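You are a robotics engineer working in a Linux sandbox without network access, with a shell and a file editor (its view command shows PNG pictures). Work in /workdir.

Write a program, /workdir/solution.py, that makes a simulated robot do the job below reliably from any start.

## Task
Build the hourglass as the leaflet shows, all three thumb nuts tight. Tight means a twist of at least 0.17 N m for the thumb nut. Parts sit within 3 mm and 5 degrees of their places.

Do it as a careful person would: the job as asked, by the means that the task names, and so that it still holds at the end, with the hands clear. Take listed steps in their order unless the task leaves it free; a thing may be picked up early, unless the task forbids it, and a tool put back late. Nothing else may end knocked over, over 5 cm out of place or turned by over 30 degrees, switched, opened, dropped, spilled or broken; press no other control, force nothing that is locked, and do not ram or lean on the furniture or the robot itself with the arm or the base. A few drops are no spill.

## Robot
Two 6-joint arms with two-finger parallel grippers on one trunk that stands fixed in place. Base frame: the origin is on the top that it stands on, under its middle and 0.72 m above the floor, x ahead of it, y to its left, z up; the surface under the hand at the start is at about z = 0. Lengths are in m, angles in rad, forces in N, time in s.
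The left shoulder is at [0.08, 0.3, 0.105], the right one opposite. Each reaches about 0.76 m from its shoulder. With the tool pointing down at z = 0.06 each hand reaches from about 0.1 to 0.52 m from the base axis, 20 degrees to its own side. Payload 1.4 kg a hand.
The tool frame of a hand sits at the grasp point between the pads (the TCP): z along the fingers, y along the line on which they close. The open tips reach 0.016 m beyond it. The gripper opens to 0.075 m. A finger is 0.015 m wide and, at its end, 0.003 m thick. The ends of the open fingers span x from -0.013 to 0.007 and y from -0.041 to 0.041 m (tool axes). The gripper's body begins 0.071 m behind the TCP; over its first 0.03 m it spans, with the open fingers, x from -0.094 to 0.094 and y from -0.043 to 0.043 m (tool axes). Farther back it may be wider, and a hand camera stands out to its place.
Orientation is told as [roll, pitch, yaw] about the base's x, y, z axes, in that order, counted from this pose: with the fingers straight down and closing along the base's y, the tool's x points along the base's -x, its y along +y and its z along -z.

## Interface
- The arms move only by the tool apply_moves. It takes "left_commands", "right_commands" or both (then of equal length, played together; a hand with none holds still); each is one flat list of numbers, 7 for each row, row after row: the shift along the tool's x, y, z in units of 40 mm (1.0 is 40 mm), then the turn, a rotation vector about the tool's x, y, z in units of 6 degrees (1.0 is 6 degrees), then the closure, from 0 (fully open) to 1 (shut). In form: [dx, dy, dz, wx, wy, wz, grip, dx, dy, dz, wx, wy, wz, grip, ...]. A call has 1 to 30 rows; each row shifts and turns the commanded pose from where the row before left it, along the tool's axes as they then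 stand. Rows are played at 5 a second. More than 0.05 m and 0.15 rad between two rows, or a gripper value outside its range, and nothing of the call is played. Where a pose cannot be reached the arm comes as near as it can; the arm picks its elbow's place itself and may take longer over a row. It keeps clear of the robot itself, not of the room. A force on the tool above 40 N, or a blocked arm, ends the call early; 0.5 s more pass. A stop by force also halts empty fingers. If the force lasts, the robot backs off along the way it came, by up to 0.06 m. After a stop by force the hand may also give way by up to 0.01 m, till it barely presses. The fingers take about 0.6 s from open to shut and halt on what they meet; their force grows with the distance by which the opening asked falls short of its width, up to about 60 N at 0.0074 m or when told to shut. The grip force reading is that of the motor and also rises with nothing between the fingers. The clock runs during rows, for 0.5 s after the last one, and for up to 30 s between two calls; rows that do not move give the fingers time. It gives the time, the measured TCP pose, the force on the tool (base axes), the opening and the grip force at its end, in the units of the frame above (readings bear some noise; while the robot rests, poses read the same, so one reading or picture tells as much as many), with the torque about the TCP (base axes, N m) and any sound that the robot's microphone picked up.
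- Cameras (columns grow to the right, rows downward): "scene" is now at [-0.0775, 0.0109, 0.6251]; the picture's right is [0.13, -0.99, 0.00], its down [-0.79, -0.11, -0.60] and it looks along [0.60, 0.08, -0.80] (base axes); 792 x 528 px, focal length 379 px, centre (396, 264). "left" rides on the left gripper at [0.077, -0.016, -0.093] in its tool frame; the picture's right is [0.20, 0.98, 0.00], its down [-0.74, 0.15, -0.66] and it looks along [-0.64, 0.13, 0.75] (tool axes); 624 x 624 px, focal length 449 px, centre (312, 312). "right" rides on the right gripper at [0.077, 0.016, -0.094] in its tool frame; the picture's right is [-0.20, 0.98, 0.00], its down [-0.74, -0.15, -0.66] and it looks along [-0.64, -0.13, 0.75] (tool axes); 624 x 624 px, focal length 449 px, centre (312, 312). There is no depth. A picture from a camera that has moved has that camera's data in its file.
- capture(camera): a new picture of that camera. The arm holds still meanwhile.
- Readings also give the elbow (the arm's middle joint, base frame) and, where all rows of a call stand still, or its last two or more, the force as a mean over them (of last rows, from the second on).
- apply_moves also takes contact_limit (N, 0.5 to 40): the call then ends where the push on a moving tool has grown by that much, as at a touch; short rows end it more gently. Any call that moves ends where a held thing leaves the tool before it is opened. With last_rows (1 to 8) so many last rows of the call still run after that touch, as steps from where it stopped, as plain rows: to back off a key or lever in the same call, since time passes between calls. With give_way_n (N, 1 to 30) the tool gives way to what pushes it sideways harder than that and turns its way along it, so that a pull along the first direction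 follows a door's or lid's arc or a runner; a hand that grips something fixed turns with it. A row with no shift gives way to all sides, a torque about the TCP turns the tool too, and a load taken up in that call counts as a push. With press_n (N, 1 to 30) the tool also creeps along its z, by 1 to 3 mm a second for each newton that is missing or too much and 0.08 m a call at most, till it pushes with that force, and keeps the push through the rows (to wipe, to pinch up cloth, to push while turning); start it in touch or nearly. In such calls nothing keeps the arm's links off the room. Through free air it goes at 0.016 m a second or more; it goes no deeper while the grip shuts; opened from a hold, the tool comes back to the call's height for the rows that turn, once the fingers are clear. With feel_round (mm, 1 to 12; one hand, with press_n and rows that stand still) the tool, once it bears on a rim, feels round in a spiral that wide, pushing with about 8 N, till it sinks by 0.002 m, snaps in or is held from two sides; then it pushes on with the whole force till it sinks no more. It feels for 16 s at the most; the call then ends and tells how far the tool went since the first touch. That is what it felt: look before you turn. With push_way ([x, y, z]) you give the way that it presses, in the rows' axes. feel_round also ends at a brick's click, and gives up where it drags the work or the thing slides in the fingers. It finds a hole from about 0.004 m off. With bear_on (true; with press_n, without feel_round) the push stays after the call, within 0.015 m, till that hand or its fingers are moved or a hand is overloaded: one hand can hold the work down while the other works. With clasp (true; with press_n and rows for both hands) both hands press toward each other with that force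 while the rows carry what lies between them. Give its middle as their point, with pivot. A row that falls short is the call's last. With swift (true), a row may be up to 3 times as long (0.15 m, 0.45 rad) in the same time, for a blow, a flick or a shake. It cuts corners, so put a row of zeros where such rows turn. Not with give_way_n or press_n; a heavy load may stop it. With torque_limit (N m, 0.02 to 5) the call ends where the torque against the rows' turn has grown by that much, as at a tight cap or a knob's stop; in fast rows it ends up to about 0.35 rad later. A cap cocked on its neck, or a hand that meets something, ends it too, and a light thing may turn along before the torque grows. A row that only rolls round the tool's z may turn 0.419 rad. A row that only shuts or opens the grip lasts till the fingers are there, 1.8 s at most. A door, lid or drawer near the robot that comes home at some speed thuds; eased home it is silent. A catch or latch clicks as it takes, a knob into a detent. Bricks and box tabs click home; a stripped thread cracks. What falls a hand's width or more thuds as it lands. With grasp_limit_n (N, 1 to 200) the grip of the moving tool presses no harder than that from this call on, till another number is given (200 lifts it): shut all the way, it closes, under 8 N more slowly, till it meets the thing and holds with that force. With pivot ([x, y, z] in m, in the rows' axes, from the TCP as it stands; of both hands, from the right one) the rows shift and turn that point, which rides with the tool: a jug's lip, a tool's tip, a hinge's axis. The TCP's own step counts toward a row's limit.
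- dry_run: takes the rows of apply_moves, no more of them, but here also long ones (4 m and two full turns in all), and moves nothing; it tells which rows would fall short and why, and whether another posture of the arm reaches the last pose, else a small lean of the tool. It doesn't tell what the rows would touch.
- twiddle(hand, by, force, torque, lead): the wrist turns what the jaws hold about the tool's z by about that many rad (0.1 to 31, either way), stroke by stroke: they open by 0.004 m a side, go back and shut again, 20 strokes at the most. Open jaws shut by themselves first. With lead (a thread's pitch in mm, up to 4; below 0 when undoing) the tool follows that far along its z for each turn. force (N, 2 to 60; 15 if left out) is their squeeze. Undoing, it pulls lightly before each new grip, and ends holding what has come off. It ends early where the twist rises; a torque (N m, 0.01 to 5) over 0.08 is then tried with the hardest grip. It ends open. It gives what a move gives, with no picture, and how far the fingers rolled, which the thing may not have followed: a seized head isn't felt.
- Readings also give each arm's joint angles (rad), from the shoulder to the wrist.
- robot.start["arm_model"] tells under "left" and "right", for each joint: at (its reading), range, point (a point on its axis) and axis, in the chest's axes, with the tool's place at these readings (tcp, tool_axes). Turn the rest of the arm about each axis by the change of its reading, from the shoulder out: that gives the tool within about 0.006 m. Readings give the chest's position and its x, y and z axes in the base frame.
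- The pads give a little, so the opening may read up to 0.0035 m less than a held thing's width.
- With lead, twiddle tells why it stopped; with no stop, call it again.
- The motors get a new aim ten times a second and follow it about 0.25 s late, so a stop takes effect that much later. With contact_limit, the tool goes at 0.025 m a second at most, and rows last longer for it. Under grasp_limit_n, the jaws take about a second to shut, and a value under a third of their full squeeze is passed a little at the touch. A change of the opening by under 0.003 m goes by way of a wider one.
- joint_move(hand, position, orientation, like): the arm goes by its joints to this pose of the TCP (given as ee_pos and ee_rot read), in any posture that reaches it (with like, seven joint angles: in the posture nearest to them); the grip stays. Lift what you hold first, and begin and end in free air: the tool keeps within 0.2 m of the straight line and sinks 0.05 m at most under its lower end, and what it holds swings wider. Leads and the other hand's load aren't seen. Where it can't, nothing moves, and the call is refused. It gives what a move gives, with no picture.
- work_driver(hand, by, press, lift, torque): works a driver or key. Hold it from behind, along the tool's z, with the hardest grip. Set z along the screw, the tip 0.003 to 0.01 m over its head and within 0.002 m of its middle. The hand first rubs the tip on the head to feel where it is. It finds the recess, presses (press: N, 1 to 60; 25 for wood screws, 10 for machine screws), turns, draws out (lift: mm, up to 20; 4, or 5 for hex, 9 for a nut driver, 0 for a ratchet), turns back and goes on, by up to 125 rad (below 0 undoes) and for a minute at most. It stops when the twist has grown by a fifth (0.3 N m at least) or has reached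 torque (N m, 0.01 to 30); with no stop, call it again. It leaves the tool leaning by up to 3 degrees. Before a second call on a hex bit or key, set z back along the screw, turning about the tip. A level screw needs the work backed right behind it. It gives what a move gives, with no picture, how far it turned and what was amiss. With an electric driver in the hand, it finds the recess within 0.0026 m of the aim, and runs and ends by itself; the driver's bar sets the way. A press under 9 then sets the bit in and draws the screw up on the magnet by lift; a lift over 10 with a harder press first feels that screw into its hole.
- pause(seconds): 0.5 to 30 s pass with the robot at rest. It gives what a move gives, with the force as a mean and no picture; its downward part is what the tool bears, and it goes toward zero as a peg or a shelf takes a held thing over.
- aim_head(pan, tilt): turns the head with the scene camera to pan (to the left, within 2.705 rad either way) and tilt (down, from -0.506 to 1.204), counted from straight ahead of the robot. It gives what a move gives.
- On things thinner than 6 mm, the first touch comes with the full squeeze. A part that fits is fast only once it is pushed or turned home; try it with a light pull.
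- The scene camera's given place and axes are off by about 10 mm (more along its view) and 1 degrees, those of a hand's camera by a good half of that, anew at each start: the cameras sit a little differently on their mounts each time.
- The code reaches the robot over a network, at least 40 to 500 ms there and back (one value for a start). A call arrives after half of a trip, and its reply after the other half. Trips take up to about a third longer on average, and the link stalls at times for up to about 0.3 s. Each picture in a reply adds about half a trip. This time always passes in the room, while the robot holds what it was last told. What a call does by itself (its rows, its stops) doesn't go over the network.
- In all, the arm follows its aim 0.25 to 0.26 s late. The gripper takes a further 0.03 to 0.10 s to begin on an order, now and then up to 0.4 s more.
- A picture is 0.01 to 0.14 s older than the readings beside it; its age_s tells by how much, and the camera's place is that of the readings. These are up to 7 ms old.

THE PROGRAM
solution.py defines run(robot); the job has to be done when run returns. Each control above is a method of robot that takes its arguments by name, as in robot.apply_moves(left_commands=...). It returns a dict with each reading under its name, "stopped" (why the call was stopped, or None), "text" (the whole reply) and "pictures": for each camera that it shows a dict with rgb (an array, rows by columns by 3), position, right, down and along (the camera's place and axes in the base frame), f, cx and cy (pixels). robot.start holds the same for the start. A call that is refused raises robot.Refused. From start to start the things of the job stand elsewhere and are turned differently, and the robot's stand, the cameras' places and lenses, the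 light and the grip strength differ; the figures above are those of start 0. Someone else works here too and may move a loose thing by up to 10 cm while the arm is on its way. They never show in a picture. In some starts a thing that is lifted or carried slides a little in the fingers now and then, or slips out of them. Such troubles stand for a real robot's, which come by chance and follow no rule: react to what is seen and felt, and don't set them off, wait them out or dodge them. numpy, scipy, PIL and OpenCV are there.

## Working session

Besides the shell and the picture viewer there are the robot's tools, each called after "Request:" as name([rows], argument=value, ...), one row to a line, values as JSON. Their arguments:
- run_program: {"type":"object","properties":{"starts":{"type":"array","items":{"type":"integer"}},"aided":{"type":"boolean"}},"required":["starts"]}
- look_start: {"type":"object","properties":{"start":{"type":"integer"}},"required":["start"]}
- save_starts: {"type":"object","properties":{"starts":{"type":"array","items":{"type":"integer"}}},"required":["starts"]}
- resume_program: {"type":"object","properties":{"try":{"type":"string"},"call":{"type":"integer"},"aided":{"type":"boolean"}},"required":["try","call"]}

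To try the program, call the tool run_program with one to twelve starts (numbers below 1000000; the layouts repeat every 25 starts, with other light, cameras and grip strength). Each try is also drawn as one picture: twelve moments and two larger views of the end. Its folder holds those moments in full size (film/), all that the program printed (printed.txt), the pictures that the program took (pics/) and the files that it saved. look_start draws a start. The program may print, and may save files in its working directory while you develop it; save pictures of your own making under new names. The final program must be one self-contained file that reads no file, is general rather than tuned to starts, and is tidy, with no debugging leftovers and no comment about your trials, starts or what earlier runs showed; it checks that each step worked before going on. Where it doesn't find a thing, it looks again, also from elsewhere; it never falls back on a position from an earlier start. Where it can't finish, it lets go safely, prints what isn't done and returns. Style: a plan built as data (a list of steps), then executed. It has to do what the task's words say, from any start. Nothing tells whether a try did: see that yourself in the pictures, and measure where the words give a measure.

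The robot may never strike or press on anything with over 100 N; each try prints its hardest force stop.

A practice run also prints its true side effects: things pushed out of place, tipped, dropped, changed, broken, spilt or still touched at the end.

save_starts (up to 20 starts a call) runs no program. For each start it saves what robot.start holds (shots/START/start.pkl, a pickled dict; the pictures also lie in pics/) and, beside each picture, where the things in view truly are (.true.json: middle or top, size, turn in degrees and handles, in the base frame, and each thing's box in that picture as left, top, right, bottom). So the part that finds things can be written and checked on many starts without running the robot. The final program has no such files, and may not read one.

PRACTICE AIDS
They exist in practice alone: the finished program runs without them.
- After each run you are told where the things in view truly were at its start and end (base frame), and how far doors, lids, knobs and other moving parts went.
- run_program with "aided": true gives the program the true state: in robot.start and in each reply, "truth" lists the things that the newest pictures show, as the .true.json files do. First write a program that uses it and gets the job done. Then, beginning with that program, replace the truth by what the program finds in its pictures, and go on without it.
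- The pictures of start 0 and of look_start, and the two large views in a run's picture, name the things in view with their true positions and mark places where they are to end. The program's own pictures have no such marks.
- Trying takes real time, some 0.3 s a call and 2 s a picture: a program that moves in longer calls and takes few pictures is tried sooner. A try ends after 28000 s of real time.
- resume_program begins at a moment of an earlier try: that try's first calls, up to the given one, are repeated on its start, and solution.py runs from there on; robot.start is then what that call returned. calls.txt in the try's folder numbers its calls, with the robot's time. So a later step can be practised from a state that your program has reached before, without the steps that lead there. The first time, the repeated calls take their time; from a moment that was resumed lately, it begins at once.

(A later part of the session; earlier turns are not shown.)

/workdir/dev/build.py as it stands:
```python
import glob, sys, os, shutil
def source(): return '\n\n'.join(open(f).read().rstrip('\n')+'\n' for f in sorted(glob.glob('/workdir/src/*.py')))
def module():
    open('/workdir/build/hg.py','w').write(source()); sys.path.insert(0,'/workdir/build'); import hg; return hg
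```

```bash
cd /workdir; cat src/70_world.py src/80_room.py
```

```text
# ------------------------------------------------------------------- world

INVENTORY = [FOOT, TOP, LEAFLET, BOARD, PLANT, BULB] + 3 * [COLUMN, COLLAR, NUT] + 2 * [CORK]
SCENERY = (LEAFLET, BOARD, PLANT)
WALL_BEHIND_LEAFLET = 0.21


def model_doubt(shape):
    """How far the best fit of a shape's model may lie from the truth."""
    return doubt(4, 4, 1.5, 1.5) if shape in SCENERY else doubt(0.15, 0.3, 0.2, 0.1)


@dataclass
class Rest:
    """A way in which a shape can rest on the table, and how exactly it does."""
    pose: np.ndarray
    sigmas: np.ndarray


def upright_rests(shape):
    if shape in (BULB, COLUMN):
        return [Rest(shift(z=BOARD_HEIGHT * (shape is COLUMN)), doubt(0, 5, 0.2))]
    period, count = {FOOT: (120, 20), TOP: (120, 15), LEAFLET: (180, 40),
                     BOARD: (180, 18)}.get(shape, (0, 1))
    return [Rest(turn(Z, i * period * DEG / count), doubt(0, 0.1, 0.05, period / count))
            for i in range(count)]


def fallen_rests(shape):
    """Lying on its side; the bulb may also lean, and a nut may lie on its dome."""
    if shape not in (BULB, COLUMN, COLLAR, NUT):
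        return []
    pivot = 0.03 if shape is BULB else shape.height / 2
    yaws = np.arange(0, 360 if shape in (BULB, NUT) else 180, 12 if shape.height > 0.1 else 20)
    tilts = {BULB: [(90, 2), (50, 12)]}.get(shape, [(90, 2)])
    rests = [Rest(shift(z=shape.radius) @ turn(Z, yaw * DEG) @ turn(Y, tilt * DEG) @ shift(z=-pivot),
                  doubt(0, 2 + spread / 4, spread, 8))
             for yaw in yaws for tilt, spread in tilts]
    if shape is NUT:
        rests.append(Rest(shift(z=shape.height) @ POINT_DOWN, doubt(0, 1, 10)))
    return rests


class World:
    """The robot, the things about it, and what its cameras tell of them."""

    def __init__(self, robot):
        self.robot = robot
        self.estimate = Estimate()
        self.base, self.head = Anchor(self.estimate), Anchor(self.estimate)
        self.arms = {side: Arm(self.estimate, side, robot.start) for side in ("left", "right")}
        self.cameras = {side: arm.camera for side, arm in self.arms.items()}
        self.cameras["scene"] = Frame(self.head, np.eye(4), doubt(7, 14, 0.7, 0.7))
        self.things = [Thing(self.base, shape) for shape in INVENTORY]
        self.foot, self.top, self.leaflet, self.board, self.plant, self.bulb = self.things[:6]
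        self.table_tones = {}
        self.pictures = 0
        self.eye = self.picture = None

    def all_of(self, shape):
        return [thing for thing in self.things if thing.shape is shape]

    def found(self):
        return [thing for thing in self.things if thing.found]

    def loose(self, shape):
        return [thing for thing in self.all_of(shape) if thing.found and not thing.fitted]

    def assembly(self):
        return [self.foot] + [thing for thing in self.things if thing.fitted]

    def sees(self, thing):
        return thing.seen_at == self.pictures

    def padding(self, thing):
        """Room to leave about a thing for what is not known of it."""
        return 8 * MM if thing.shape in SCENERY else 0.0 if thing.seen_near else 4 * MM

    def wall(self):
        """The plane of the wall behind the leaflet, as a normal and an offset."""
        if not self.leaflet.found:
            return np.array([0, 0, 0, 1.0])
        front = self.leaflet.pose
        return np.r_[front[:3, 1], WALL_BEHIND_LEAFLET - front[:3, 1] @ front[:3, 3]]

    def look(self, eye, things=None):
        """Takes a picture and refines these things, or all that it shows."""
        self.take_in(eye, self.robot.capture(camera=eye)["pictures"][eye], things)

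    def take_in(self, eye, shot, things=None):
        told = camera_pose(shot["position"], [shot["right"], shot["down"], shot["along"]])
        self.eye, self.picture = eye, Picture(shot)
        self.pictures += 1
        if eye == "scene":
            self.head.pose = told
        else:
            self.arms[eye].note(told @ inverse(self.arms[eye].mount))
            self.find_fingertips(self.arms[eye])
        self.learn_table_tone()
        for thing in [thing for thing in things or self.found() if not self.observe(thing, True)]:
            self.observe(thing)

    def find_fingertips(self, arm):
        """Learns from the open fingers in the picture how the camera sits on the hand."""
        if arm.knows_tips or arm.gap < FULL_GAP - MM:
            return
        sighting = Matcher(self.picture, OPEN_FINGERS).fit(arm.tips.pose_in(self.camera),
                                                           arm.tips.covariance_in(self.camera))
        if sighting.support > 0.75:
            arm.tips.measure(self.camera, *sighting.softened(doubt(0.1, 0.2, 1.5, 1.5)))
            arm.knows_tips = True

    @property
    def camera(self):
        return self.cameras[self.eye]

    def learn_table_tone(self):
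        spots = np.array(list(itertools.product(np.arange(0.1, 0.55, 0.02),
                                                np.arange(-0.55, 0.55, 0.02), [0])))
        spots = carry(inverse(self.camera.pose), spots)
        spots = spots[self.matcher(None).visible(spots)]
        tones = self.table_tones.setdefault(self.eye, [])
        if len(spots) > 60:
            x, y = self.picture.project(spots).astype(int).T
            tone = self.picture.tone[y, x]
            tone = tone[(tone[:, 2] > 4.2) & (tone[:, 0] > -0.3)]
            if len(tone) > 30:
                tones.append(np.median(tone[tone[:, 0] <= np.median(tone[:, 0]) + 0.02], axis=0))
        self.picture.table_tone = np.median(tones or [[-0.1, -0.03, 4.8]], axis=0)

    def matcher(self, shape, but=None):
        """A matcher for the last picture that knows what stands in the way."""
        screens = [(solid, thing.pose, 0.3 * MM) for thing in self.found() if thing is not but
                   for solid in thing.shape.solids]
        for side, arm in self.arms.items():
            own = side == self.eye
            screens += [(solid, arm.frames[link] @ local, 0.5 * MM if own else 10 * MM)
                        for name, link, local, solid in arm.body(arm.gap)
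                        if not own or name in ("tip", "finger", "palm")]
        camera = self.camera.pose
        intos = [inverse(pose) @ camera for _, pose, _ in screens]
        return Matcher(self.picture, shape,
                       [(solid, into, (solid.centre - into[:3, 3]) @ into[:3, :3], margin)
                        for (solid, _, margin), into in zip(screens, intos)])

    def observe(self, thing, only_if_sure=False):
        """Fits the thing to the last picture; gives whether it was there, or None if hidden."""
        pose = thing.pose_in(self.camera)
        ends = carry(pose, np.outer([0, 0.5, 1], [0, 0, thing.shape.height]))
        if not self.picture.shows(ends, -100).any():
            return None
        if self.eye != "scene" and not thing.seen_near and only_if_sure:
            thing.loosen(thing.leeway())
        covariance = thing.covariance_in(self.camera) + np.diag(model_doubt(thing.shape) ** 2)
        stir = twist_axes(thing.parent.pose_in(self.camera)) @ thing.leeway()
        matcher = self.matcher(thing.shape, thing)
        for scale in (1, 5):
            sighting = matcher.fit(pose, covariance + scale ** 2 * stir @ stir.T)
            if only_if_sure and not (sighting.convincing(thing.shape) and sighting.support > SURE
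                                     and sighting.surprise(pose, covariance) < 25):
                return None
            if sighting.convincing(thing.shape, strictly=scale > 1):
                if sighting.surprise(pose, covariance) > 40:
                    thing.loosen(3 * scale * thing.leeway())
                self.accept(thing, sighting)
                return True
            if sighting.shown < 0.6:
                return None
        thing.misses += 1
        return False

    def forget(self, thing):
        thing.put(self.base, None, np.zeros(6))
        thing.misses, thing.fitted = 0, False

    def accept(self, thing, sighting):
        thing.measure(self.camera, *sighting.softened(model_doubt(thing.shape)))
        thing.misses, thing.seen_at = 0, self.pictures
        thing.sightings += 1
        thing.seen_near |= self.eye != "scene"

    def in_reach(self, spots):
        """Which places of the table could hold a part."""
        near = np.min([norm(spots[:, :2] - arm.base[:2]) for arm in self.arms.values()], 0)
        inside = (near < 0.85) & (spots[:, 0] > -0.12)
        if self.leaflet.found:
            front = self.leaflet.pose
            inside &= (spots[:, :2] - front[:2, 3]) @ front[:2, 1] > -WALL_BEHIND_LEAFLET - 0.03
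        return inside

    def is_taken(self, shape, pose):
        """Whether something else is known to be where this would be."""
        middle = (pose @ shift(z=min(shape.height / 2, 0.03)))[:3, 3]
        robot = [(arm.base, 0.075) for arm in self.arms.values()] + [(np.zeros(3), 0.06)]
        if any(norm(middle[:2] - centre[:2]) < radius for centre, radius in robot):
            return True
        for thing in self.found():
            local = carry(inverse(thing.pose), middle[None])[0]
            if thing.shape is BOARD:
                if shape in (CORK, TOP, FOOT) and (abs(local[:2]) < [0.09, 0.07]).all():
                    return True
            elif shape not in SCENERY:
                balls = thing.shape.balls
                room = 0.5 * min(shape.radius, 0.06)
                if (norm(balls[:, :3] - local) < balls[:, 3] + room).any():
                    return True
        return False

    def discover(self, shape, fallen=False, around=None):
        """Searches the last picture for things of this shape that are not found yet."""
        wanted = [thing for thing in self.all_of(shape) if not thing.found]
        rests = fallen_rests(shape) if fallen else upright_rests(shape)
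        if not wanted or not rests:
            return
        camera = self.camera.pose
        table = inverse(camera)
        size = 3 * TILE if shape is LEAFLET else TILE
        tiles = np.array(list(itertools.product(np.arange(-0.08, 0.9, size),
                                                np.arange(-0.96, 1.0, size), [0])))
        useful = self.in_reach(tiles) & self.picture.shows(carry(table, tiles), -40)
        if around is not None:
            useful &= norm(tiles[:, :2] - around[:2]) < 0.16
        sightings = []
        for pose, rest in self.candidates(shape, rests, table, tiles[useful, :2], size):
            sigmas = twist_axes(table) * (rest.sigmas + doubt(5, 3, 0.7))
            sighting = self.matcher(shape).fit(pose, sigmas @ sigmas.T)
            if sighting.convincing(shape, strictly=True):
                sightings.append((self.merit(shape, sighting), sighting, rest))
        for merit, sighting, rest in sorted(sightings, key=lambda entry: -entry[0]):
            pose = self.camera.pose @ sighting.pose
            level = rest.pose.copy()
            if fallen:
                level = turn(Z, heading(pose[:3, 2]) - heading(rest.pose[:3, 2])) @ rest.pose
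            elif rest.sigmas[5]:
                level = turn(Z, heading(pose[:3, 0]))
            level[:2, 3] = pose[:2, 3]
            if wanted and merit > 0 and not self.is_taken(shape, pose):
                thing = wanted.pop(0)
                thing.put(self.base, level, rest.sigmas * [1, 1, 1, 1, 1, 3] + doubt(50))
                thing.seen_near, thing.sightings = False, 0
                self.accept(thing, sighting)
                if self.is_double(thing):
                    self.forget(thing)
                    wanted.append(thing)

    def is_double(self, thing):
        """Whether it has turned out to be a thing that was found before."""
        return any(other is not thing and other.found and other.sightings >= thing.sightings
                   and norm(other.middle - thing.middle) < 11 * MM
                   for other in self.all_of(thing.shape))

    def candidates(self, shape, rests, table, tiles, size):
        """A few promising (pose, rest) for the shape, well apart from each other."""
        matcher = Matcher(self.picture, shape)
        if shape in (FOOT, TOP):
            discs = Matcher(self.picture, DISC).scan(table, upright_rests(DISC), tiles, size, 2)
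            tiles = [(inverse(table) @ pose)[:2, 3] for _, pose, _ in discs[:6]]
            scored = matcher.scan(table, rests, tiles, 0.012, 2)
        else:
            level = 8 if shape is LEAFLET else 4 if len(rests) > 1 else 2
            scored = matcher.scan(table, rests, tiles, size, level)
        screened, chosen = self.matcher(shape), []
        for score, pose, rest in scored[:150]:
            ends = carry(pose, np.outer([0.2, 0.8], [0, 0, shape.height]))
            if (score > 0.2 and len(chosen) < 10
                    and all(norm(ends - other).max() > 0.012 for _, _, other in chosen)
                    and screened.visible(ends).any()
                    and not self.is_taken(shape, inverse(table) @ pose)):
                chosen.append((pose, rest, ends))
        return [(pose, rest) for pose, rest, _ in chosen]

    @staticmethod
    def merit(shape, sighting):
        """Above 0 for a sighting that is good enough to believe with no other evidence."""
        return sighting.support + 0.5 * sighting.tint - (0.6 if shape is BULB else 0.7)
# -------------------------------------------------------------------- room

AMPLE = 50 * MM
PADDING = {"link": 6 * MM, "palm": 0.0, "camera": 5 * MM, "finger": 0.0, "tip": 0.0}
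HEAD_POLE = np.array([[0, 0, 0.02, 0.055], [-0.04, 0, 0.62, 0.08]]
                     + [[-0.03, 0, z, 0.045] for z in np.arange(0.08, 0.58, 0.04)])
OWN_BALLS = [(0, np.array([[0, 0, 0.03, 0.055], [0.015, 0, 0.095, 0.055]])),
             (1, np.array([[0, 0, z, 0.04] for z in np.arange(0.04, 0.2, 0.03)]))]


def balls_of(shape, pose, padding=0.0):
    return np.c_[carry(pose, shape.balls[:, :3]), shape.balls[:, 3] + padding]


def gap_to_balls(body, poses, balls):
    """For each pose of a solid or a load, how far it is from the nearest ball."""
    gaps = np.full(len(poses), AMPLE)
    centres = carry(poses, body.centre[None])[:, 0]
    reach = body.radius + AMPLE + balls[:, 3]
    near = ((balls[:, :3] + reach[:, None] > centres.min(0))
            & (balls[:, :3] - reach[:, None] < centres.max(0))).all(1)
    balls, reach = balls[near], reach[near]
    squares = (dot(centres, centres)[:, None] - 2 * centres @ balls[:, :3].T
               + dot(balls[:, :3], balls[:, :3]))
    i, j = np.nonzero(squares < reach ** 2)
    local = np.einsum("ki,kij->kj", balls[j, :3] - poses[i, :3, 3], poses[i, :3, :3])
    np.minimum.at(gaps, i, body.distance(local) - balls[j, 3])
    return gaps


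class Room:
    """The room about one arm.

    The load is a (thing, pose in the tool) that the hand carries. The fingers may
    come up to the touched things; the fingertips and the load to the grazed ones.
    """

    def __init__(self, world, arm, gap, load=None, touched=(), grazed=()):
        self.arm, self.wall = arm, world.wall()
        self.landing = bool(touched or grazed)
        self.parts = arm.body(gap)
        if load is not None:
            self.parts += [("load", TOOL, load[1], solid) for solid in load[0].shape.solids]
        fixed = [HEAD_POLE] + [other.balls() for other in world.arms.values() if other is not arm]
        things = {thing: balls_of(thing.shape, thing.pose, world.padding(thing))
                  for thing in world.found() if load is None or thing is not load[0]}
        spared = {"finger": touched, "tip": [*touched, *grazed], "load": grazed}
        self.balls = {name: np.vstack(fixed + [balls for thing, balls in things.items()
                                               if thing not in spared.get(name, ())])
                      for name in [*PADDING, "load"]}

    def clearance(self, joints):
        """For each posture, the least distance to anything; below 0 where it collides."""
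        frames = link_frames(self.arm.base, joints.reshape(-1, 6))
        wrist_out = dot(frames[:, 4, :3, 3] - self.arm.base, frames[:, 0, :3, 0])
        least = np.minimum(AMPLE, wrist_out - 40 * MM)
        for name, link, local, solid in self.parts:
            poses = frames[:, link] @ local
            corners = carry(poses, solid.corners)
            gaps = [gap_to_balls(solid, poses, self.balls[name]),
                    (corners @ self.wall[:3] + self.wall[3]).min(1)]
            if link > 1:
                grazing = self.landing and name in ("tip", "load")
                gaps.append(corners[..., 2].min(1) + 12 * MM * grazing)
            if link == TOOL:
                gaps += [gap_to_balls(solid, inverse(frames[:, own]) @ poses, balls)
                         for own, balls in OWN_BALLS]
            least = np.minimum(least, np.min(gaps, 0) - PADDING.get(name, 0.0))
        return least.reshape(joints.shape[:-1])

    def route(self, start, goal):
        """Postures from the start to the goal, by way of raised postures where that is safer."""
        floor = min(5 * MM, self.clearance(np.array([start, goal])).min() - 1.5 * MM)
        costs = {}

        def cost(corners):
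            total = 0.0
            for a, b in zip(corners, corners[1:]):
                key = (a.tobytes(), b.tobytes())
                if key not in costs:
                    postures = between(a, b, 12 * MM)
                    clear = self.clearance(postures)
                    risk = 1 + 40 * np.exp(-np.maximum(clear, 0) / (10 * MM))
                    costs[key] = np.inf if clear.min() < floor else risk.mean() * sweep(a, b)
                total += costs[key]
                if total >= best_cost:
                    break
            return total

        def raised(joints, angle):
            return np.clip(joints - [0, angle, 0, 0, 0, 0], LOWEST + 0.05, HIGHEST - 0.05)

        lifts = sorted(itertools.product((0, 0.2, 0.45, 0.8), repeat=2), key=sum)
        best, best_cost = None, np.inf
        dice = np.random.default_rng(0)
        for i, lift in zip(range(200), itertools.cycle(lifts)):
            vias = [raised(start, lift[0]), raised(goal, lift[1])]
            if i >= len(lifts):
                if best is not None and (i > 60 or best_cost < 0.3 + 4 * sweep(start, goal)):
                    break
                vias.insert(1, raised(sum(vias) / 2 + 0.35 * dice.standard_normal(6), 0.2))
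            corners = [start, *vias, goal]
            total = cost(corners)
            if total < best_cost:
                best, best_cost = corners, total
        if best is None:
            raise Trouble("there is no free way for the arm")
        return np.vstack([between(a, b, 12 * MM) for a, b in zip(best, best[1:]) if (a != b).any()]
                         or [goal])


LEVERS = np.array([0.42, 0.42, 0.4, 0.25, 0.2, 0.13])


def sweep(start, goal):
    """About how far the hand moves between two postures."""
    return norm((goal - start) * LEVERS)


def between(start, goal, step):
    count = int(sweep(start, goal) / step) + 1
    return np.linspace(start, goal, count + 1)[1:]
```

```bash
cd /workdir; cat src/82_motion.py src/85_grasp.py
```

```text
# ------------------------------------------------------------------ motion

FRICTION = np.array([0.006, 0.013, 0.014, 0.017, 0.013, 0.012])   # as a lag, rad
STIFFNESS = np.array([80, 80, 80, 10, 10, 10])
LEAST_STEP = 0.0015
ROW_UNITS = np.repeat([40 * MM, 6 * DEG], 3)
JOINT_SETS = np.array(list(itertools.product((False, True), repeat=6))[1:])
FAST, GENTLE, SLOW = 42 * MM, 22 * MM, 7 * MM   # for each row


class Mover:
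    """Drives one arm. Its joints are soft and stick, so each is aimed beyond its goal."""

    def __init__(self, world, arm):
        self.world, self.robot, self.arm = world, world.robot, arm
        self.aims = arm.motors.copy()
        self.ways = np.zeros(6, int)                            # how each joint last moved
        self.lags = np.array([0 * FRICTION, FRICTION, -FRICTION])   # indexed by way
        self.closure = 1 - min(arm.gap / FULL_GAP, 1)
        self.reading = None

    def room(self, gap=None):
        held = self.arm.held
        return Room(self.world, self.arm, gap or self.arm.gap, held and (held, held.local))

    def play(self, aims, **options):
        """Sends the motors' aims, one for each row."""
        rows = []
        for aim in aims:
            whole = twist_to(self.arm.tool_at(aim), self.arm.tool_at(self.aims))
            count = int(max(norm(whole[:3]) / 0.045, norm(whole[3:]) / 0.135)) + 1
            tools = self.arm.tool_at(np.linspace(self.aims, aim, count + 1))
            for step in inverse(tools[:-1]) @ tools[1:]:
                rows.append([*twist_to(step, np.eye(4)) / ROW_UNITS, self.closure])
            self.aims = np.array(aim)
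        for chunk in np.array_split(rows, (len(rows) + 29) // 30):
            commands = {self.arm.side + "_commands": chunk.ravel().tolist()}
            self.reading = self.robot.apply_moves(**commands, **options)
            self.arm.read(self.reading)
            if self.reading["stopped"]:
                self.restart()
                raise Trouble(f"the {self.arm.side} arm was stopped: {self.reading['stopped']}")

    def restart(self):
        """After a stop, makes the place where the hand is its aim."""
        side = self.arm.side
        self.aims, self.ways = self.arm.motors.copy(), np.zeros(6, int)
        try:
            self.arm.read(self.robot.joint_move(
                hand=side, position=list(self.reading[side + "_ee_pos"]),
                orientation=list(self.reading[side + "_ee_rot"]),
                like=list(self.reading[side + "_joint angles"])))
        except self.robot.Refused:
            pass

    def sag(self, joints):
        return self.arm.load_torques(joints) / STIFFNESS

    def lag(self):
        """How far each joint is aimed beyond where it is, apart from the load's weight."""
        return self.aims + self.sag(self.arm.joints) - self.arm.motors

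    def follow(self, postures, pace=GENTLE, free=True):
        """Moves through true postures at a pace, or a pace for each posture."""
        postures = np.vstack([self.arm.joints, postures])
        lengths = np.r_[0, np.cumsum(norm(np.diff(postures, axis=0) * LEVERS) + 1e-9)]
        paces = np.broadcast_to(pace, len(postures) - 1)
        aims, reached, moved, mark = [], postures[0], np.zeros(6, bool), 0.0
        before = self.arm.motors
        while mark < lengths[-1]:
            ahead = (lengths[1:] >= mark) & (lengths[:-1] <= mark + 50 * MM)
            mark += min(paces[ahead].min(), 10 * MM + mark, 3 * MM + 0.55 * (lengths[-1] - mark))
            joints = np.array([np.interp(mark, lengths, column) for column in postures.T])
            change = joints - reached
            going = (abs(change) > LEAST_STEP) | (moved & (change * self.ways > 0))
            self.ways = np.where(going, np.sign(change).astype(int), self.ways)
            reached, moved = np.where(going, joints, reached), moved | going
            aim = self.arm.motors_for(reached) + self.lags[self.ways, range(6)] - self.sag(reached)
            aims.append(np.clip(np.where(moved, aim, self.aims), LOWEST, HIGHEST))
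        self.play(aims + aims[-1:])
        if free:
            self.learn_lags(before)

    def learn_lags(self, before):
        for joint, lag in enumerate(self.lag()):
            way = self.ways[joint]
            if (self.arm.motors[joint] - before[joint]) * way > LEAST_STEP:
                usual = way * FRICTION[joint]
                lag = np.clip(lag, usual - 1.2 * FRICTION[joint], usual + 1.2 * FRICTION[joint])
                self.lags[way, joint] += 0.6 * (lag - self.lags[way, joint])

    def travel(self, goal, gap=None):
        """Goes to a posture by a way that keeps clear of everything, with the jaws set so."""
        if gap is not None and abs(gap - self.arm.gap) > 2 * MM:
            if self.room(gap).clearance(self.arm.joints) < 8 * MM:
                self.withdraw()
            self.open_to(gap)
        room = self.room()
        postures = room.route(self.arm.joints, goal)
        fastest = FAST if self.arm.held is None or self.arm.held.shape.mass < 0.1 else GENTLE
        self.follow(postures, np.clip(SLOW + 0.8 * room.clearance(postures), SLOW, fastest))

    def glide(self, tools, pace=GENTLE, free=True):
        """Moves the tool along straight lines through these poses."""
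        poses = [self.arm.pose]
        for tool in np.reshape(tools, (-1, 4, 4)):
            whole = twist_to(tool, poses[-1])
            count = int(norm(whole[:3]) / (15 * MM) + norm(whole[3:]) / 0.1) + 1
            poses += list(nudge(poses[-1], np.linspace(0, 1, count + 1)[1:, None] * whole))
        postures, spare = self.arm.solve(np.array(poses[1:]))
        if spare.min() < -0.01:
            raise Trouble("the hand can't go straight on from here")
        self.follow(postures, pace, free)

    def withdraw(self):
        """Draws the hand straight out of a tight spot."""
        back = -self.arm.pose[:3, 2]
        level = unit(back * [1, 1, 0])
        ways = unit(np.array([UP, back, UP + back, level + 0.2 * UP, level + UP]))
        lengths = np.arange(5, 200, 10) * MM
        tools = shift(*(ways[:, None] * lengths[:, None]).T).swapaxes(0, 1) @ self.arm.pose
        postures, spare = self.arm.solve(tools)
        clear = self.room().clearance(postures)
        costs = np.cumsum(np.where(spare > 0.02, np.exp(-clear / (4 * MM)) + 0.1, np.inf), 1)
        costs += 30 * np.exp(-clear / (10 * MM))
        way, end = np.unravel_index(costs.argmin(), costs.shape)
        if np.isfinite(costs[way, end]):
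            self.follow(postures[way, :end + 1], GENTLE * 0.7)

    def rise(self, height=0.29):
        """Lifts the hand straight up; it must lean outward to get so high."""
        start, postures = self.arm.pose, []
        outward = turn(Z, self.arm.joints[0])
        leans = outward @ turn(Y, -np.arange(0, 1.2, 0.01)) @ inverse(outward)
        for z in np.linspace(start[2, 3], height, 12)[1:]:
            tools = leans @ start
            tools[:, :3, 3] = *start[:2, 3], z
            joints, spare = self.arm.solve(tools)
            postures.append(joints[(spare > 0.04).argmax()])
        self.follow(np.array(postures))

    def settle(self, goal, point, scale):
        """Brings the tool to the goal by small steps of as few joints as will do.

        The scale maps an error, as a twist about the point, to one that is small
        enough below 1. Gives whether it became so.
        """
        scale = scale @ twist_about(point)
        stuck = np.zeros(6)
        for _ in range(7):
            error = scale @ twist_about(-self.arm.pose[:3, 3]) @ twist_to(goal, self.arm.pose)
            if norm(error) < 1:
                return True
            steps = self.best_steps(scale @ self.arm.twists, error)
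            ways = np.sign(steps).astype(int)
            onward = ways == self.ways
            lags = np.where(onward, ways * np.maximum(ways * self.lag(), 0.6 * FRICTION),
                            0.8 * self.lags[ways, range(6)])
            aim = self.arm.motors + steps + lags + stuck * ways - self.sag(self.arm.joints)
            aim = np.clip(np.where(ways != 0, aim, self.aims), LOWEST, HIGHEST)
            before, self.ways = self.arm.motors, np.where(ways != 0, ways, self.ways)
            self.play([aim, aim])
            self.learn_lags(before)
            stuck = 0.001 * ((ways != 0) & (abs(self.arm.motors - before) < 0.0002))
        return False

    def best_steps(self, effects, error):
        """Steps that undo the error, counting what each joint adds by stopping inexactly."""
        columns = effects * JOINT_SETS[:, None]
        rows = np.swapaxes(columns, 1, 2)
        steps = np.linalg.solve(rows @ columns + np.eye(6) / 0.05 ** 2, rows @ error[:, None])
        left = error - (columns @ steps)[..., 0]
        scatter = np.where(steps[..., 0] * self.ways > 0, 0.0008, 0.0016) * norm(rows)
        return steps[(dot(left, left) + dot(scatter, scatter)).argmin(), :, 0]

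    def shut(self, force):
        self.closure = 1.0
        self.play([self.aims] * 2, grasp_limit_n=force)

    def open_to(self, gap):
        self.closure = 1 - min(gap / FULL_GAP, 1)
        self.play([self.aims])


def tolerance(across, up, tilt, spin):
    """A scale for Mover.settle, from mm and degrees."""
    return np.diag(1 / doubt(across, up, tilt, spin))
# ------------------------------------------------------------------ grasps

SPINS = np.arange(0, 360, 10) * DEG
HOVER = 60 * MM
HAND_AXES = np.array([hand_axes(azimuth * DEG, tilt * DEG) @ turn(Z, roll * DEG)
                      for azimuth in range(0, 360, 15) for tilt in (12, 22, 32, 45, 60)
                      for roll in range(0, 360, 20)])
SHUT_FINGERS = np.array([[x, y * thickness, z] for y in (-1, 1) for back in (0, 1)
                         for z, least, thickness in np.linspace((16, -7, 3), (-12, -28, 7), 12)
                         for x in [least if back else 7]]) * MM


@dataclass
class Grip:
    """A way to hold a part: the tool's pose in the part's frame, and the jaws' settings."""
    tool: np.ndarray
    width: float
    opening: float
    force: float
    penalty: float


def pinches(width, opening, force, tilts, tip_heights, asides=(0,)):
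    """Grips across an upright part, with the fingertips down to some heights (mm, degrees)."""
    grips = []
    for tilt, (rank, height), aside in itertools.product(tilts, enumerate(tip_heights), asides):
        tool = hand_axes(0, tilt * DEG)
        tool[:3, 3] = -tool[:3, :3] @ PAD + [0, aside * MM, 0]
        tool[2, 3] += height * MM - carry(tool, FINGERTIPS[1].corners)[:, 2].min()
        grips.append(Grip(tool, width * MM, opening * MM, force,
                          0.3 * rank + abs(tilt - 27) / 60))
    return grips


GRIPS = {
    CORK: pinches(40, 58, 8, (-30, -22, -15, 0, 12, 20, 27, 34, 40, 45), (2.5,)),
    BULB: pinches(24, 46, 15, (20, 27, 35, 45, 60, 75, 90), (142,)),
    COLLAR: pinches(19.6, 40, 12, (-15, 0, 12, 20, 27, 34, 42, 55, 65), (13,)),
    COLUMN: pinches(16, 38, 8, (20, 27, 35, 45, 60, 75), (85, 100)),
    TOP: pinches(53, 72, 45, (12, 17, 22, 27, 33), (3,), (41.5, -41.5)),
    NUT: pinches(24, 44, 12, (0, 12, 17, 22, 27, 33, 45, 55), (1.5,)),
}


@dataclass
class Seat:
    """Where a part belongs on the foot, and the ways by which it can be brought there."""
    shape: Shape
    pose: np.ndarray
    ways: list              # each a list of shifts from the seat, ending with none
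    entry: float            # the height above the seat at which it must be in line
    slides: bool = False    # whether it may slide down the last stretch by itself
    mate: Shape = None      # the loose part, fitted before, that it must be in line with


@dataclass
class Approach:
    """Postures that lead the hand to a part or a seat."""
    cost: float
    postures: np.ndarray = None
    spin: float = 0.0
    way: np.ndarray = None


@dataclass
class Pick:
    """Which arm takes which part, and how."""
    cost: float
    arm: Arm = None
    part: Thing = None
    grip: Grip = None
    approach: Approach = None


def cheapest(options):
    return min(options, key=lambda option: option.cost)


def stations(corners, step=20 * MM):
    """Points along a broken line."""
    corners = np.array(corners, float)
    return np.vstack([corners[0]] + [np.linspace(a, b, int(norm(b - a) / step) + 2)[1:]
                                     for a, b in zip(corners, corners[1:])])


def posture_costs(room, tools):
    """Postures for tool poses, and a cost that is infinite where they can't be taken."""
    joints, spare = room.arm.solve(tools)
    usable = spare > 0.035
    clear = np.zeros(spare.shape)
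    if usable.any():
        clear[usable] = room.clearance(joints[usable])
    costs = 8 * np.exp(-np.maximum(clear, 0) / (5 * MM)) + 3 * np.exp(-abs(spare) / 0.1)
    return joints, np.where(usable & (clear > 0.5 * MM), costs, np.inf)


def pick_approaches(world, arm, part, grip):
    """For each spin about the part's axis, the way down to this grip."""
    room = Room(world, arm, grip.opening, touched=[part])
    spins = SPINS
    if lean(part.pose) > 25 * DEG:
        spins = heading(part.pose[2]) + np.r_[0, 20, -20, 180, 160, 200] * DEG
    grasps = part.pose @ turn(Z, spins) @ grip.tool
    joints, costs = posture_costs(room, shift(z=np.linspace(HOVER, 0, 4)) @ grasps[:, None])
    costs = costs.max(1) + 6 * abs(grasps[:, 2, 1]) + grip.penalty
    return [Approach(*entry) for entry in zip(costs, joints, spins)]


def seat_approaches(world, arm, part, in_hand, gap, seat, spins=SPINS):
    """For each spin about the seat's axis, the best way to bring a held part there."""
    room = Room(world, arm, gap, (part, in_hand), grazed=world.assembly())
    best = [Approach(np.inf)] * len(spins)
    for rank, way in enumerate(seat.ways):
        way = stations(way, 12 * MM if seat.slides else 20 * MM)
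        poses = shift(*way.T) @ (seat.pose @ turn(Z, spins))[:, None]
        joints, costs = posture_costs(room, world.foot.pose @ poses @ inverse(in_hand))
        costs = np.maximum.accumulate(costs, 1) + 0.2 * (rank > 0)
        may_stop = way[:, 2] < seat.entry - 15 * MM if seat.slides else norm(way) < 1e-9
        costs = np.where(may_stop, costs + way[:, 2] / (25 * MM), np.inf)
        for i, end in enumerate(costs.argmin(1)):
            if costs[i, end] < best[i].cost:
                best[i] = Approach(costs[i, end], joints[i, :end + 1], spins[i], way[:end + 1])
    return best


def seat_spins(shape):
    return np.arange(3) * 120 * DEG if shape is TOP else SPINS


def choose_pick(world, parts, seat):
    """The pick that serves best for both taking and fitting."""
    best = Pick(np.inf)
    for arm, grip in itertools.product(world.arms.values(), GRIPS[seat.shape]):
        picks = [(part, pick) for part in parts if norm(part.middle - arm.base) < 0.8
                 for pick in pick_approaches(world, arm, part, grip) if pick.cost < best.cost]
        if not picks:
            continue
        landings = seat_approaches(world, arm, picks[0][0], inverse(grip.tool),
                                   grip.width + 8 * MM, seat)
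        costs = np.array([landing.cost for landing in landings])
        for part, pick in picks:
            fitting = costs
            if seat.shape is TOP:
                fitting = costs[abs(wrap(SPINS - pick.spin, 120 * DEG)) < 5 * DEG]
            best = cheapest([best, Pick(pick.cost + fitting.min(), arm, part, grip, pick)])
    return best


def pushes(world, arm, ring, start, goal):
    """The best way for the shut fingertips to push a ring over the foot.

    Gives the cost, and the tool's pose when it touches the ring at the start.
    """
    way = unit((goal - start) * [1, 1, 0])
    tips = carry(HAND_AXES, SHUT_FINGERS)
    heights = tips[..., 2] - tips[..., 2].min(1, keepdims=True)
    ahead = tips @ way
    low = np.where(heights < 7.5 * MM, ahead, -1)
    weights = np.exp((low - low.max(1, keepdims=True)) / (0.7 * MM))[..., None]
    front = (weights * tips).sum(1) / weights.sum(1)
    tools = HAND_AXES.copy()
    tools[:, :3, 3] = start - CORK.radius * way - front
    tools[:, 2, 3] = FOOT_HEIGHT + 2 * MM - tips[..., 2].min(1)
    tools = tools[np.where(heights < 14 * MM, ahead, -1).max(1) < low.max(1) + MM]
    steps = np.outer([-8 * MM, norm((goal - start)[:2])], way)
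    joints, costs = posture_costs(Room(world, arm, 0.0, touched=[ring], grazed=[world.foot]),
                                  shift(*steps.T) @ tools[:, None])
    costs = costs.max(1) - 2 * np.exp(-norm((joints[:, 0] - arm.joints) * LEVERS) / 0.05)
    return costs.min(), tools[costs.argmin()]


def stroke(world, arm, nut):
    """The grip and the spins, from first to last, that turn the nut farthest clockwise."""
    room = Room(world, arm, GRIPS[NUT][0].opening, touched=[nut], grazed=[world.top])
    spins = heading(nut.middle - arm.base) + np.arange(90, -91, -5) * DEG
    best, most = None, 15 * DEG
    for grip in GRIPS[NUT]:
        tools = shift(*nut.pose[:3, 3]) @ turn(Z, spins) @ grip.tool
        free = posture_costs(room, shift(z=np.array([0, 5 * MM])) @ tools[:, None])[1].max(1) < 4.5
        runs = [list(run) for fits, run in itertools.groupby(range(len(spins)), free.item) if fits]
        for run in runs:
            reach = spins[run[0]] - spins[run[-1]] - 4 * grip.penalty ** 2
            if reach > most:
                best, most = (grip, spins[run]), reach
    return best


def from_above(shape, x, y, z, entry, slides=False, mate=None):
    """A seat that is reached straight down from over the rods."""
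    way = [(0, 0, ROD_TOP + 14 * MM - z), (0, 0, 0)]
    return Seat(shape, shift(x, y, z), [way], entry, slides, mate)


def between_rods(shape, entry, mate=None):
    """A seat in the foot's recess, reached from above or through a gap between the rods."""
    seat = from_above(shape, 0, 0, RECESS_FLOOR, entry, mate=mate)
    low = entry + 14 * MM
    seat.ways += [[(*-2 * rod, low), (0, 0, low), (0, 0, 0)] for rod in RODS]
    return seat


def in_gap(rod):
    """A place for a cork ring on the foot, in the gap opposite a rod."""
    ways = [[(*-out * rod, up * MM), (0, 0, 12 * MM), (0, 0, 0)]
            for out, up in ((0.6, 30), (0.8, 14), (0, 55))]
    return Seat(CORK, shift(*-1.08 * rod, FOOT_HEIGHT), ways, 0.0)


def on_rod(shape, rod, z):
    return from_above(shape, *RODS[rod], z, ROD_TOP - z, shape is not NUT)
```

```bash
cd /workdir; cat src/90_scout.py src/95_plan.py; cat dev/harness.py
```

```text
# ---------------------------------------------------------------- scouting

CLEAR_RAYS = unit(np.array([[0, -0.28, 1], [0, -0.52, 1], [-0.4, -0.45, 1], [0.4, -0.45, 1]]))
SEARCH_ORDER = (FOOT, TOP, LEAFLET, COLUMN, BOARD, BULB, CORK, COLLAR, NUT)
PARKED = np.array([0.0, -0.15, 1.3, 1.45, 0.0, 0.0])


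class Scout:
    """Brings the cameras to where they can see what is needed."""

    def __init__(self, world, movers):
        self.world, self.movers = world, movers
        self.parked, self.calibrated = set(), set()

    def lift_hands(self):
        self.world.take_in("scene", self.world.robot.start["pictures"]["scene"])
        self.comb(SEARCH_ORDER[:3])
        for mover in self.movers.values():
            mover.rise()

    def survey(self):
        """Finds the parts, first with the head's camera and then from nearer by."""
        world = self.world
        self.sweep_head(SEARCH_ORDER[:6], (0.7, -0.7))
        for mover in self.movers.values():
            self.park(mover)
        self.sweep_head(SEARCH_ORDER, (-0.55, 0.1, 0.7))
        if not world.foot.found:
            self.search(FOOT)
        mover = self.nearest(world.foot.middle)
        self.ready(mover)
        for thing in world.found():
            if thing.found and not thing.seen_near and thing.shape not in SCENERY:
                if norm(thing.middle - mover.arm.base) < 0.75:
                    self.view(mover, thing.middle, 0.3, thing)
                    self.comb(SEARCH_ORDER)

    def nearest(self, point):
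        return min(self.movers.values(), key=lambda mover: norm(point - mover.arm.base))

    def ready(self, mover):
        """Clears the other arm away, and learns this one's errors if they are not known."""
        for other in self.movers.values():
            if other is not mover:
                self.park(other)
        self.parked.discard(mover)
        eyes = []
        for views in range(8 * (mover not in self.calibrated)):
            self.view(mover, self.world.foot.middle, 0.3, self.world.foot, eyes)
            self.comb(SEARCH_ORDER)
            if views >= 2 and mover.arm.knows_tips and self.world.sees(self.world.foot):
                self.calibrated.add(mover)
                break
            if not self.world.foot.found:
                break
        if mover not in self.calibrated:
            raise Trouble("the hand's camera doesn't make out the foot")

    def park(self, mover):
        """Folds an arm up and turns it aside."""
        if mover in self.parked:
            return
        postures = np.tile(PARKED, (14, 1))
        postures[:, 0] = mover.arm.sign * np.arange(14) * 0.11
        clear = mover.room().clearance(postures)
        mover.travel(postures[(clear + 10 * MM * abs(postures[:, 0])).argmax()])
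        self.parked.add(mover)

    def glance(self, point):
        """Looks at a point with the head's camera."""
        way = point - self.world.head.pose[:3, 3]
        self.world.robot.aim_head(pan=float(heading(way)),
                                  tilt=float(min(np.arctan2(-way[2], norm(way[:2])), 1.2)))
        self.world.look("scene")

    def sweep_head(self, shapes, pans, fallen=False):
        for pan in pans:
            self.world.robot.aim_head(pan=pan, tilt=0.9)
            self.world.look("scene")
            self.comb(shapes, fallen)

    def comb(self, shapes, fallen=False, around=None):
        """Forgets what is not where it was, and searches the last picture for these shapes."""
        world = self.world
        for thing in world.found():
            if thing.parent is world.base and (thing.misses > min(thing.sightings - 1, 1)
                                               or world.is_double(thing)):
                world.forget(thing)
        for shape in shapes:
            columns = [thing.middle for thing in world.loose(COLUMN)]
            if shape is not BOARD:
                world.discover(shape, around=around)
            elif columns:
                world.discover(shape, around=np.median(columns, 0))
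            if fallen or shape is BULB and world.pictures > 3:
                world.discover(shape, True, around)

    def view(self, mover, point, distance, thing=None, eyes=None):
        """Looks at a point with a hand's camera, from elsewhere than the eyes listed."""
        arm, eyes = mover.arm, [] if eyes is None else eyes
        axes, spots, sizes = np.indices((len(HAND_AXES), len(CLEAR_RAYS), 3)).reshape(3, -1)
        cameras, scales = (HAND_AXES @ arm.camera.local)[axes], 1.3 ** sizes
        rays = dot(cameras[:, :3, :3], CLEAR_RAYS[spots, None])
        cameras[:, :3, 3] = point - rays * distance * scales[:, None]
        postures, spare = arm.solve(cameras @ inverse(arm.camera.local))
        costs = (6 * scales + 2 * norm((postures - arm.joints) * LEVERS) + 8 * (rays[:, 2] + 0.75) ** 2
                 + 2 * (spots > 0) + np.where(spare > 0.08, 0, np.inf))
        for eye in eyes:
            costs += 9 * np.exp(-norm(rays - unit(point - eye)) / 0.4)
        best = costs.argsort()[:250]
        best = best[np.isfinite(costs[best])]
        if not len(best):
            return
        gap = None if arm.knows_tips else FULL_GAP
        clear = mover.room(gap).clearance(postures[best])
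        wanted = 20 * MM if mover in self.calibrated else 45 * MM
        costs = costs[best] + 1000 * np.maximum(wanted - clear, 0)
        for other in self.world.found():
            for solid in other.shape.solids if other is not thing else ():
                local = carry(inverse(other.pose), np.vstack([point, cameras[best, :3, 3]]))
                costs += 4 * solid.crosses(local[0], local[1:], 8 * MM)
        self.parked.discard(mover)
        mover.travel(postures[best[costs.argmin()]], gap)
        self.world.look(arm.side)
        eyes.append(arm.camera.pose[:3, 3])

    def search(self, shape, around=None):
        """Looks until one more thing of this shape is found: by the head, then by the hands."""
        world = self.world
        wanted = len(world.loose(shape)) + 1
        for mover in self.movers.values():
            self.park(mover)
        for pan in ([] if around is None else [heading(around)]) + [0.7, 0.1, -0.55, 1.2]:
            self.sweep_head([shape], [pan], fallen=True)
            if len(world.loose(shape)) >= wanted:
                return
        spots = [np.array([x, y, 0.0]) for x in (0.15, 0.38, 0.6) for y in (-0.4, -0.15, 0.1, 0.35)]
        if around is not None:
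            spots = 2 * [around] + sorted(spots, key=lambda spot: norm(spot - around))
        eyes = []
        for spot in spots:
            if world.in_reach(spot[None])[0]:
                mover = self.nearest(spot)
                if world.foot.found:
                    self.ready(mover)
                self.view(mover, spot, 0.33, eyes=eyes)
                self.comb([shape], fallen=True)
                if len(world.loose(shape)) >= wanted:
                    return
        raise Trouble(f"a {shape.name} is nowhere to be seen")
# -------------------------------------------------------------------- plan

TRIES = 6


@dataclass
class Step:
    title: str
    skill: object
    seat: Seat = None


def for_each_rod(title, skill, shape, level):
    return [Step(f"{title} {rod + 1}", skill, on_rod(shape, rod, level)) for rod in range(3)]


PLAN = [
    Step("lift the hands clear", Builder.lift_hands),
    Step("find the parts", Builder.survey),
    Step("lay a cork ring in the foot's recess", Builder.slide_in, between_rods(CORK, 5 * MM)),
    Step("stand the bulb in the ring", Builder.fit, between_rods(BULB, CORK.height, mate=CORK)),
    Step("put the other cork ring on the bulb", Builder.fit,
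         from_above(CORK, 0, 0, UPPER_RING_LEVEL, 10 * MM, mate=BULB)),
    *for_each_rod("put a collar on rod", Builder.fit, COLLAR, FOOT_HEIGHT),
    *for_each_rod("put a column on rod", Builder.fit, COLUMN, COLUMN_LEVEL),
    Step("put the marble top on", Builder.fit,
         from_above(TOP, 0, 0, TOP_LEVEL, ROD_TOP - TOP_LEVEL)),
    *for_each_rod("screw a thumb nut tight on rod", Builder.screw_on, NUT, NUT_LEVEL),
]


def attempt(builder, step):
    """Does the step, again after a trouble; raises the last trouble if no try works."""
    for tries_left in reversed(range(TRIES)):
        try:
            return step.skill(builder, step.seat)
        except Trouble as trouble:
            if not tries_left:
                raise
            print(f"  {trouble}; trying again")
            builder.recover()


def run(robot):
    builder, pending = Builder(robot), list(PLAN)
    try:
        while pending:
            attempt(builder, pending[0])
            pending.pop(0)
        print("The hourglass is built.")
    except (Trouble, robot.Refused) as trouble:
        print(f"Stopped: {trouble}. Not done: {'; '.join(step.title for step in pending)}.")
    builder.let_go()
"""development harness: tracing, checkpoints, truth comparison"""
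import os; os.environ.setdefault('OMP_NUM_THREADS','1'); os.environ.setdefault('OPENBLAS_NUM_THREADS','1')
import sys, types, pickle, time, traceback, functools, io, linecache, builtins
sys.path.insert(0,'/workdir/dev')
import numpy as np, cv2
import build, draw
np.set_printoptions(precision=3,suppress=True,linewidth=220)
def load(src=None,path='hg_src.py'):
    src=src or build.source()
    if path: open(path,'w').write(src)
    hg=types.ModuleType('hg'); sys.modules['hg']=hg
    linecache.cache['hg.py']=(len(src),None,src.splitlines(True),'hg.py')
    exec(compile(src,'hg.py','exec'),hg.__dict__); hg.LOG=lambda *a:None; return hg
def shared(hg):
    return {k:v for k,v in vars(hg).items() if isinstance(v,hg.Shape)}
def dump(hg,obj,path,robot):
    ids={id(v):k for k,v in shared(hg).items()}
    class P(pickle.Pickler):
        def persistent_id(s,o):
            if o is robot: return 'robot'
            if isinstance(o,hg.Picture): return 'none'
            return ids.get(id(o))
    P(open(path,'wb')).dump(obj)
def undump(hg,path,robot=None):
    class U(pickle.Unpickler):
        def persistent_load(s,k): return robot if k=='robot' else None if k=='none' else getattr(hg,k)
    return U(open(path,'rb')).load()
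def short(a):
    if isinstance(a,np.ndarray):
        if a.shape==(4,4): return 'P'+str((a[:3,3]*1000).round(1))
        return str(a) if a.size<8 else 'arr%s'%(a.shape,)
    if hasattr(a,'cost'): return '<%.1f %s>'%(a.cost,'' if getattr(a,'grip',None) is None else '%s %s tilt %.0f'%(a.arm.side,(a.part.middle*1000).round(),np.degrees(np.arctan2(a.grip.tool[0,2],-a.grip.tool[2,2]))))
    if hasattr(a,'shape') and hasattr(a.shape,'name'): return a.shape.name.split()[-1]
    if hasattr(a,'name'): return a.name.split()[-1]
    if hasattr(a,'side'): return a.side
    if hasattr(a,'arm'): return a.arm.side
    if isinstance(a,(float,np.floating)): return '%.4g'%a
    if isinstance(a,(list,tuple)): return '['+','.join(short(x) for x in a[:6])+']'
    if isinstance(a,(int,str,bool,np.bool_,type(None))): return str(a)
    return type(a).__name__
class Spy:
    def __init__(s,robot,out):
        s.r=robot; s.start=robot.start; s.Refused=robot.Refused; s.n=0; s.t=robot.start['time_s']; s.out=out; s.depth=0
        s.truth=robot.start.get('truth'); s.pics=0; s.replies=open('replies.pkl','wb'); s.shot=None
    def log(s,*a): print('%4d %6.1f %s'%(s.n,s.t,' '*s.depth)+' '.join(x if isinstance(x,str) else short(x) for x in a),file=s.out,flush=True)
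    def __getattr__(s,name):
        f=getattr(s.r,name)
        def call(**kw):
            try: r=f(**kw)
            except s.Refused as e:
                s.log('REFUSED',name,str(e)[:300]); raise
            if name!='dry_run': s.n+=1
            s.t=r.get('time_s',s.t); s.truth=r.get('truth',s.truth); s.last=r
            pickle.dump((s.n,name,kw,{k:v for k,v in r.items() if k!='pictures'}),s.replies); s.replies.flush()
            if r.get('stopped'): s.log('STOPPED',name,r['stopped'])
            for l in r.get('text','').split('\n'):
                if 'heard' in l or 'short' in l: s.log('TEXT',l[:200])
            return r
        return call
TRACE={'Builder':None,'Scout':None,'Mover':['travel','settle','withdraw','shut','open_to','restart','glide'],'World':['forget']}
QUIET={'holder','fetch','ready','landing','cost_of_gap','check_hold','sight','fit','place_of','height_over','nearest','sits','note_hold','comb','park'}
def instrument(hg,spy,pics=True):
    from lay import true_pose
    hg.LOG=spy.log
    hg.print=lambda *a:(spy.log('PRINT',*a), builtins.print(a[0][:160]) if not a[0].startswith('  ') else None)
    def wrap(owner,name):
        f=getattr(owner,name); meth=isinstance(owner,type)
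        @functools.wraps(f)
        def g(*a,**k):
            args=' '.join(short(x) for x in a[meth:]); leaf=meth and owner.__name__ in ('Mover','World') or not meth
            if not leaf: spy.log(name,args)
            spy.depth+=1; c=time.process_time(); n=spy.n; r='EXC'
            try:
                r=f(*a,**k); return r
            finally:
                spy.depth-=1
                if leaf: spy.log(name,args,'->',short(r),'calls %d cpu %.1f'%(spy.n-n,time.process_time()-c),*(['gap %.1f'%(a[0].arm.gap*1000)] if name=='shut' else []))
        setattr(owner,name,g)
    for cn,names in TRACE.items():
        c=getattr(hg,cn)
        for n in names or [n for n,v in vars(c).items() if isinstance(v,types.FunctionType) and n[0]!='_' and n not in QUIET]:
            if hasattr(c,n): wrap(c,n)
    for n in ('choose_pick','stroke'):
        if hasattr(hg,n): wrap(hg,n)
    def err(w,t):
        T=[x for x in spy.truth or [] if x['name'].replace('faux ','')==t.shape.name]
        if not T: return ''
        m=t.middle; x=min(T,key=lambda x:np.linalg.norm(np.array(x['centre'])-m))
        if t.shape in hg.SCENERY: e=(t.pose[:3,3]-true_pose(hg,x,t.shape)[:3,3])*1000
        else: e=(m-x['centre'])*1000
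        return '(%.0f,%.0f,%.0f%s)'%(*e,' t%.0f/%.0f'%(np.degrees(hg.lean(t.pose)),x['tilt']) if x['tilt']>1.5 or hg.lean(t.pose)>.03 else '')
    take_in=hg.World.take_in; discover=hg.World.discover; observe=hg.World.observe; res={}
    def obs(w,t,*a):
        res[t]=r=observe(w,t,*a); return r
    hg.World.observe=obs
    def ti(w,eye,shot,things=None):
        res.clear(); c=time.process_time()
        if pics: dump(hg,(w,eye,{k:v for k,v in shot.items() if k!='rgb'},things),'st/%04d.pkl'%spy.n,spy); cv2.imwrite('st/%04d.png'%spy.n,shot['rgb'][:,:,::-1])
        take_in(w,eye,shot,things)
        spy.log('look',eye,'cpu %.1f'%(time.process_time()-c),*['%s%s%s'%('' if r else '!',short(t)[:4],err(w,t)) for t,r in res.items() if r is not None and t.found],
                *['held?'+err(w,a.held) for a in w.arms.values() if a.held and res.get(a.held,1) is None])
        if pics: cv2.imwrite('ov/%04d.jpg'%spy.n,draw.overlay(hg,w),[1,88])
    hg.World.take_in=ti
    def di(w,shape,*a,**k):
        was=set(w.found()); c=time.process_time(); discover(w,shape,*a,**k); new=[t for t in w.found() if t not in was]
        if new or time.process_time()-c>1: spy.log('discover',shape,*a,'cpu %.1f'%(time.process_time()-c),*['%s%s'%((t.middle*1000).round(),err(w,t)) for t in new])
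    hg.World.discover=di
    attempt=hg.attempt
    def at(builder,step):
        spy.builder=builder; k=next(i for i,s in enumerate(hg.FULL) if s is step)
        def act(b,seat):
            dump(hg,(builder,k,spy.n),'ck/%04d_%d.pkl'%(spy.n,k),spy); spy.log('=== step',k,step.title); spy.step=k
            return getattr(builder,step.skill.__name__)(seat)
        return attempt(builder,hg.Step(step.title,act,step.seat))
    hg.attempt=at; hg.FULL=list(hg.PLAN)
def run(robot,hg=None,pics=True,steps=None,after=None):
    hg=hg or load()
    for d in ('st','ov','ck'): os.makedirs(d,exist_ok=True)
    spy=Spy(robot,open('trace.txt','w')); instrument(hg,spy,pics); spy.step=-1
    if steps is not None: hg.PLAN=[hg.FULL[i] for i in steps]
    try:
        if robot.start['time_s']>1:
            b,k,spy.n=undump(hg,open('/workdir/dev/resume.txt').read().strip(),spy)
            hg.PLAN=[s for s in hg.PLAN if any(s is f for f in hg.FULL[k:])]
            hg.Builder.__new__=lambda c,*a:b; hg.Builder.__init__=lambda *a:None
        hg.run(spy)
        if after: after(hg,spy)
    except Exception:
        spy.log(traceback.format_exc()); print(traceback.format_exc()[-700:])
    n=sum('PRINT   ' in l for l in open('trace.txt'))
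    print('step',spy.step,'calls',spy.n,'t %.0f'%spy.t,'cpu %.0f'%time.process_time(),'retries',n)
```

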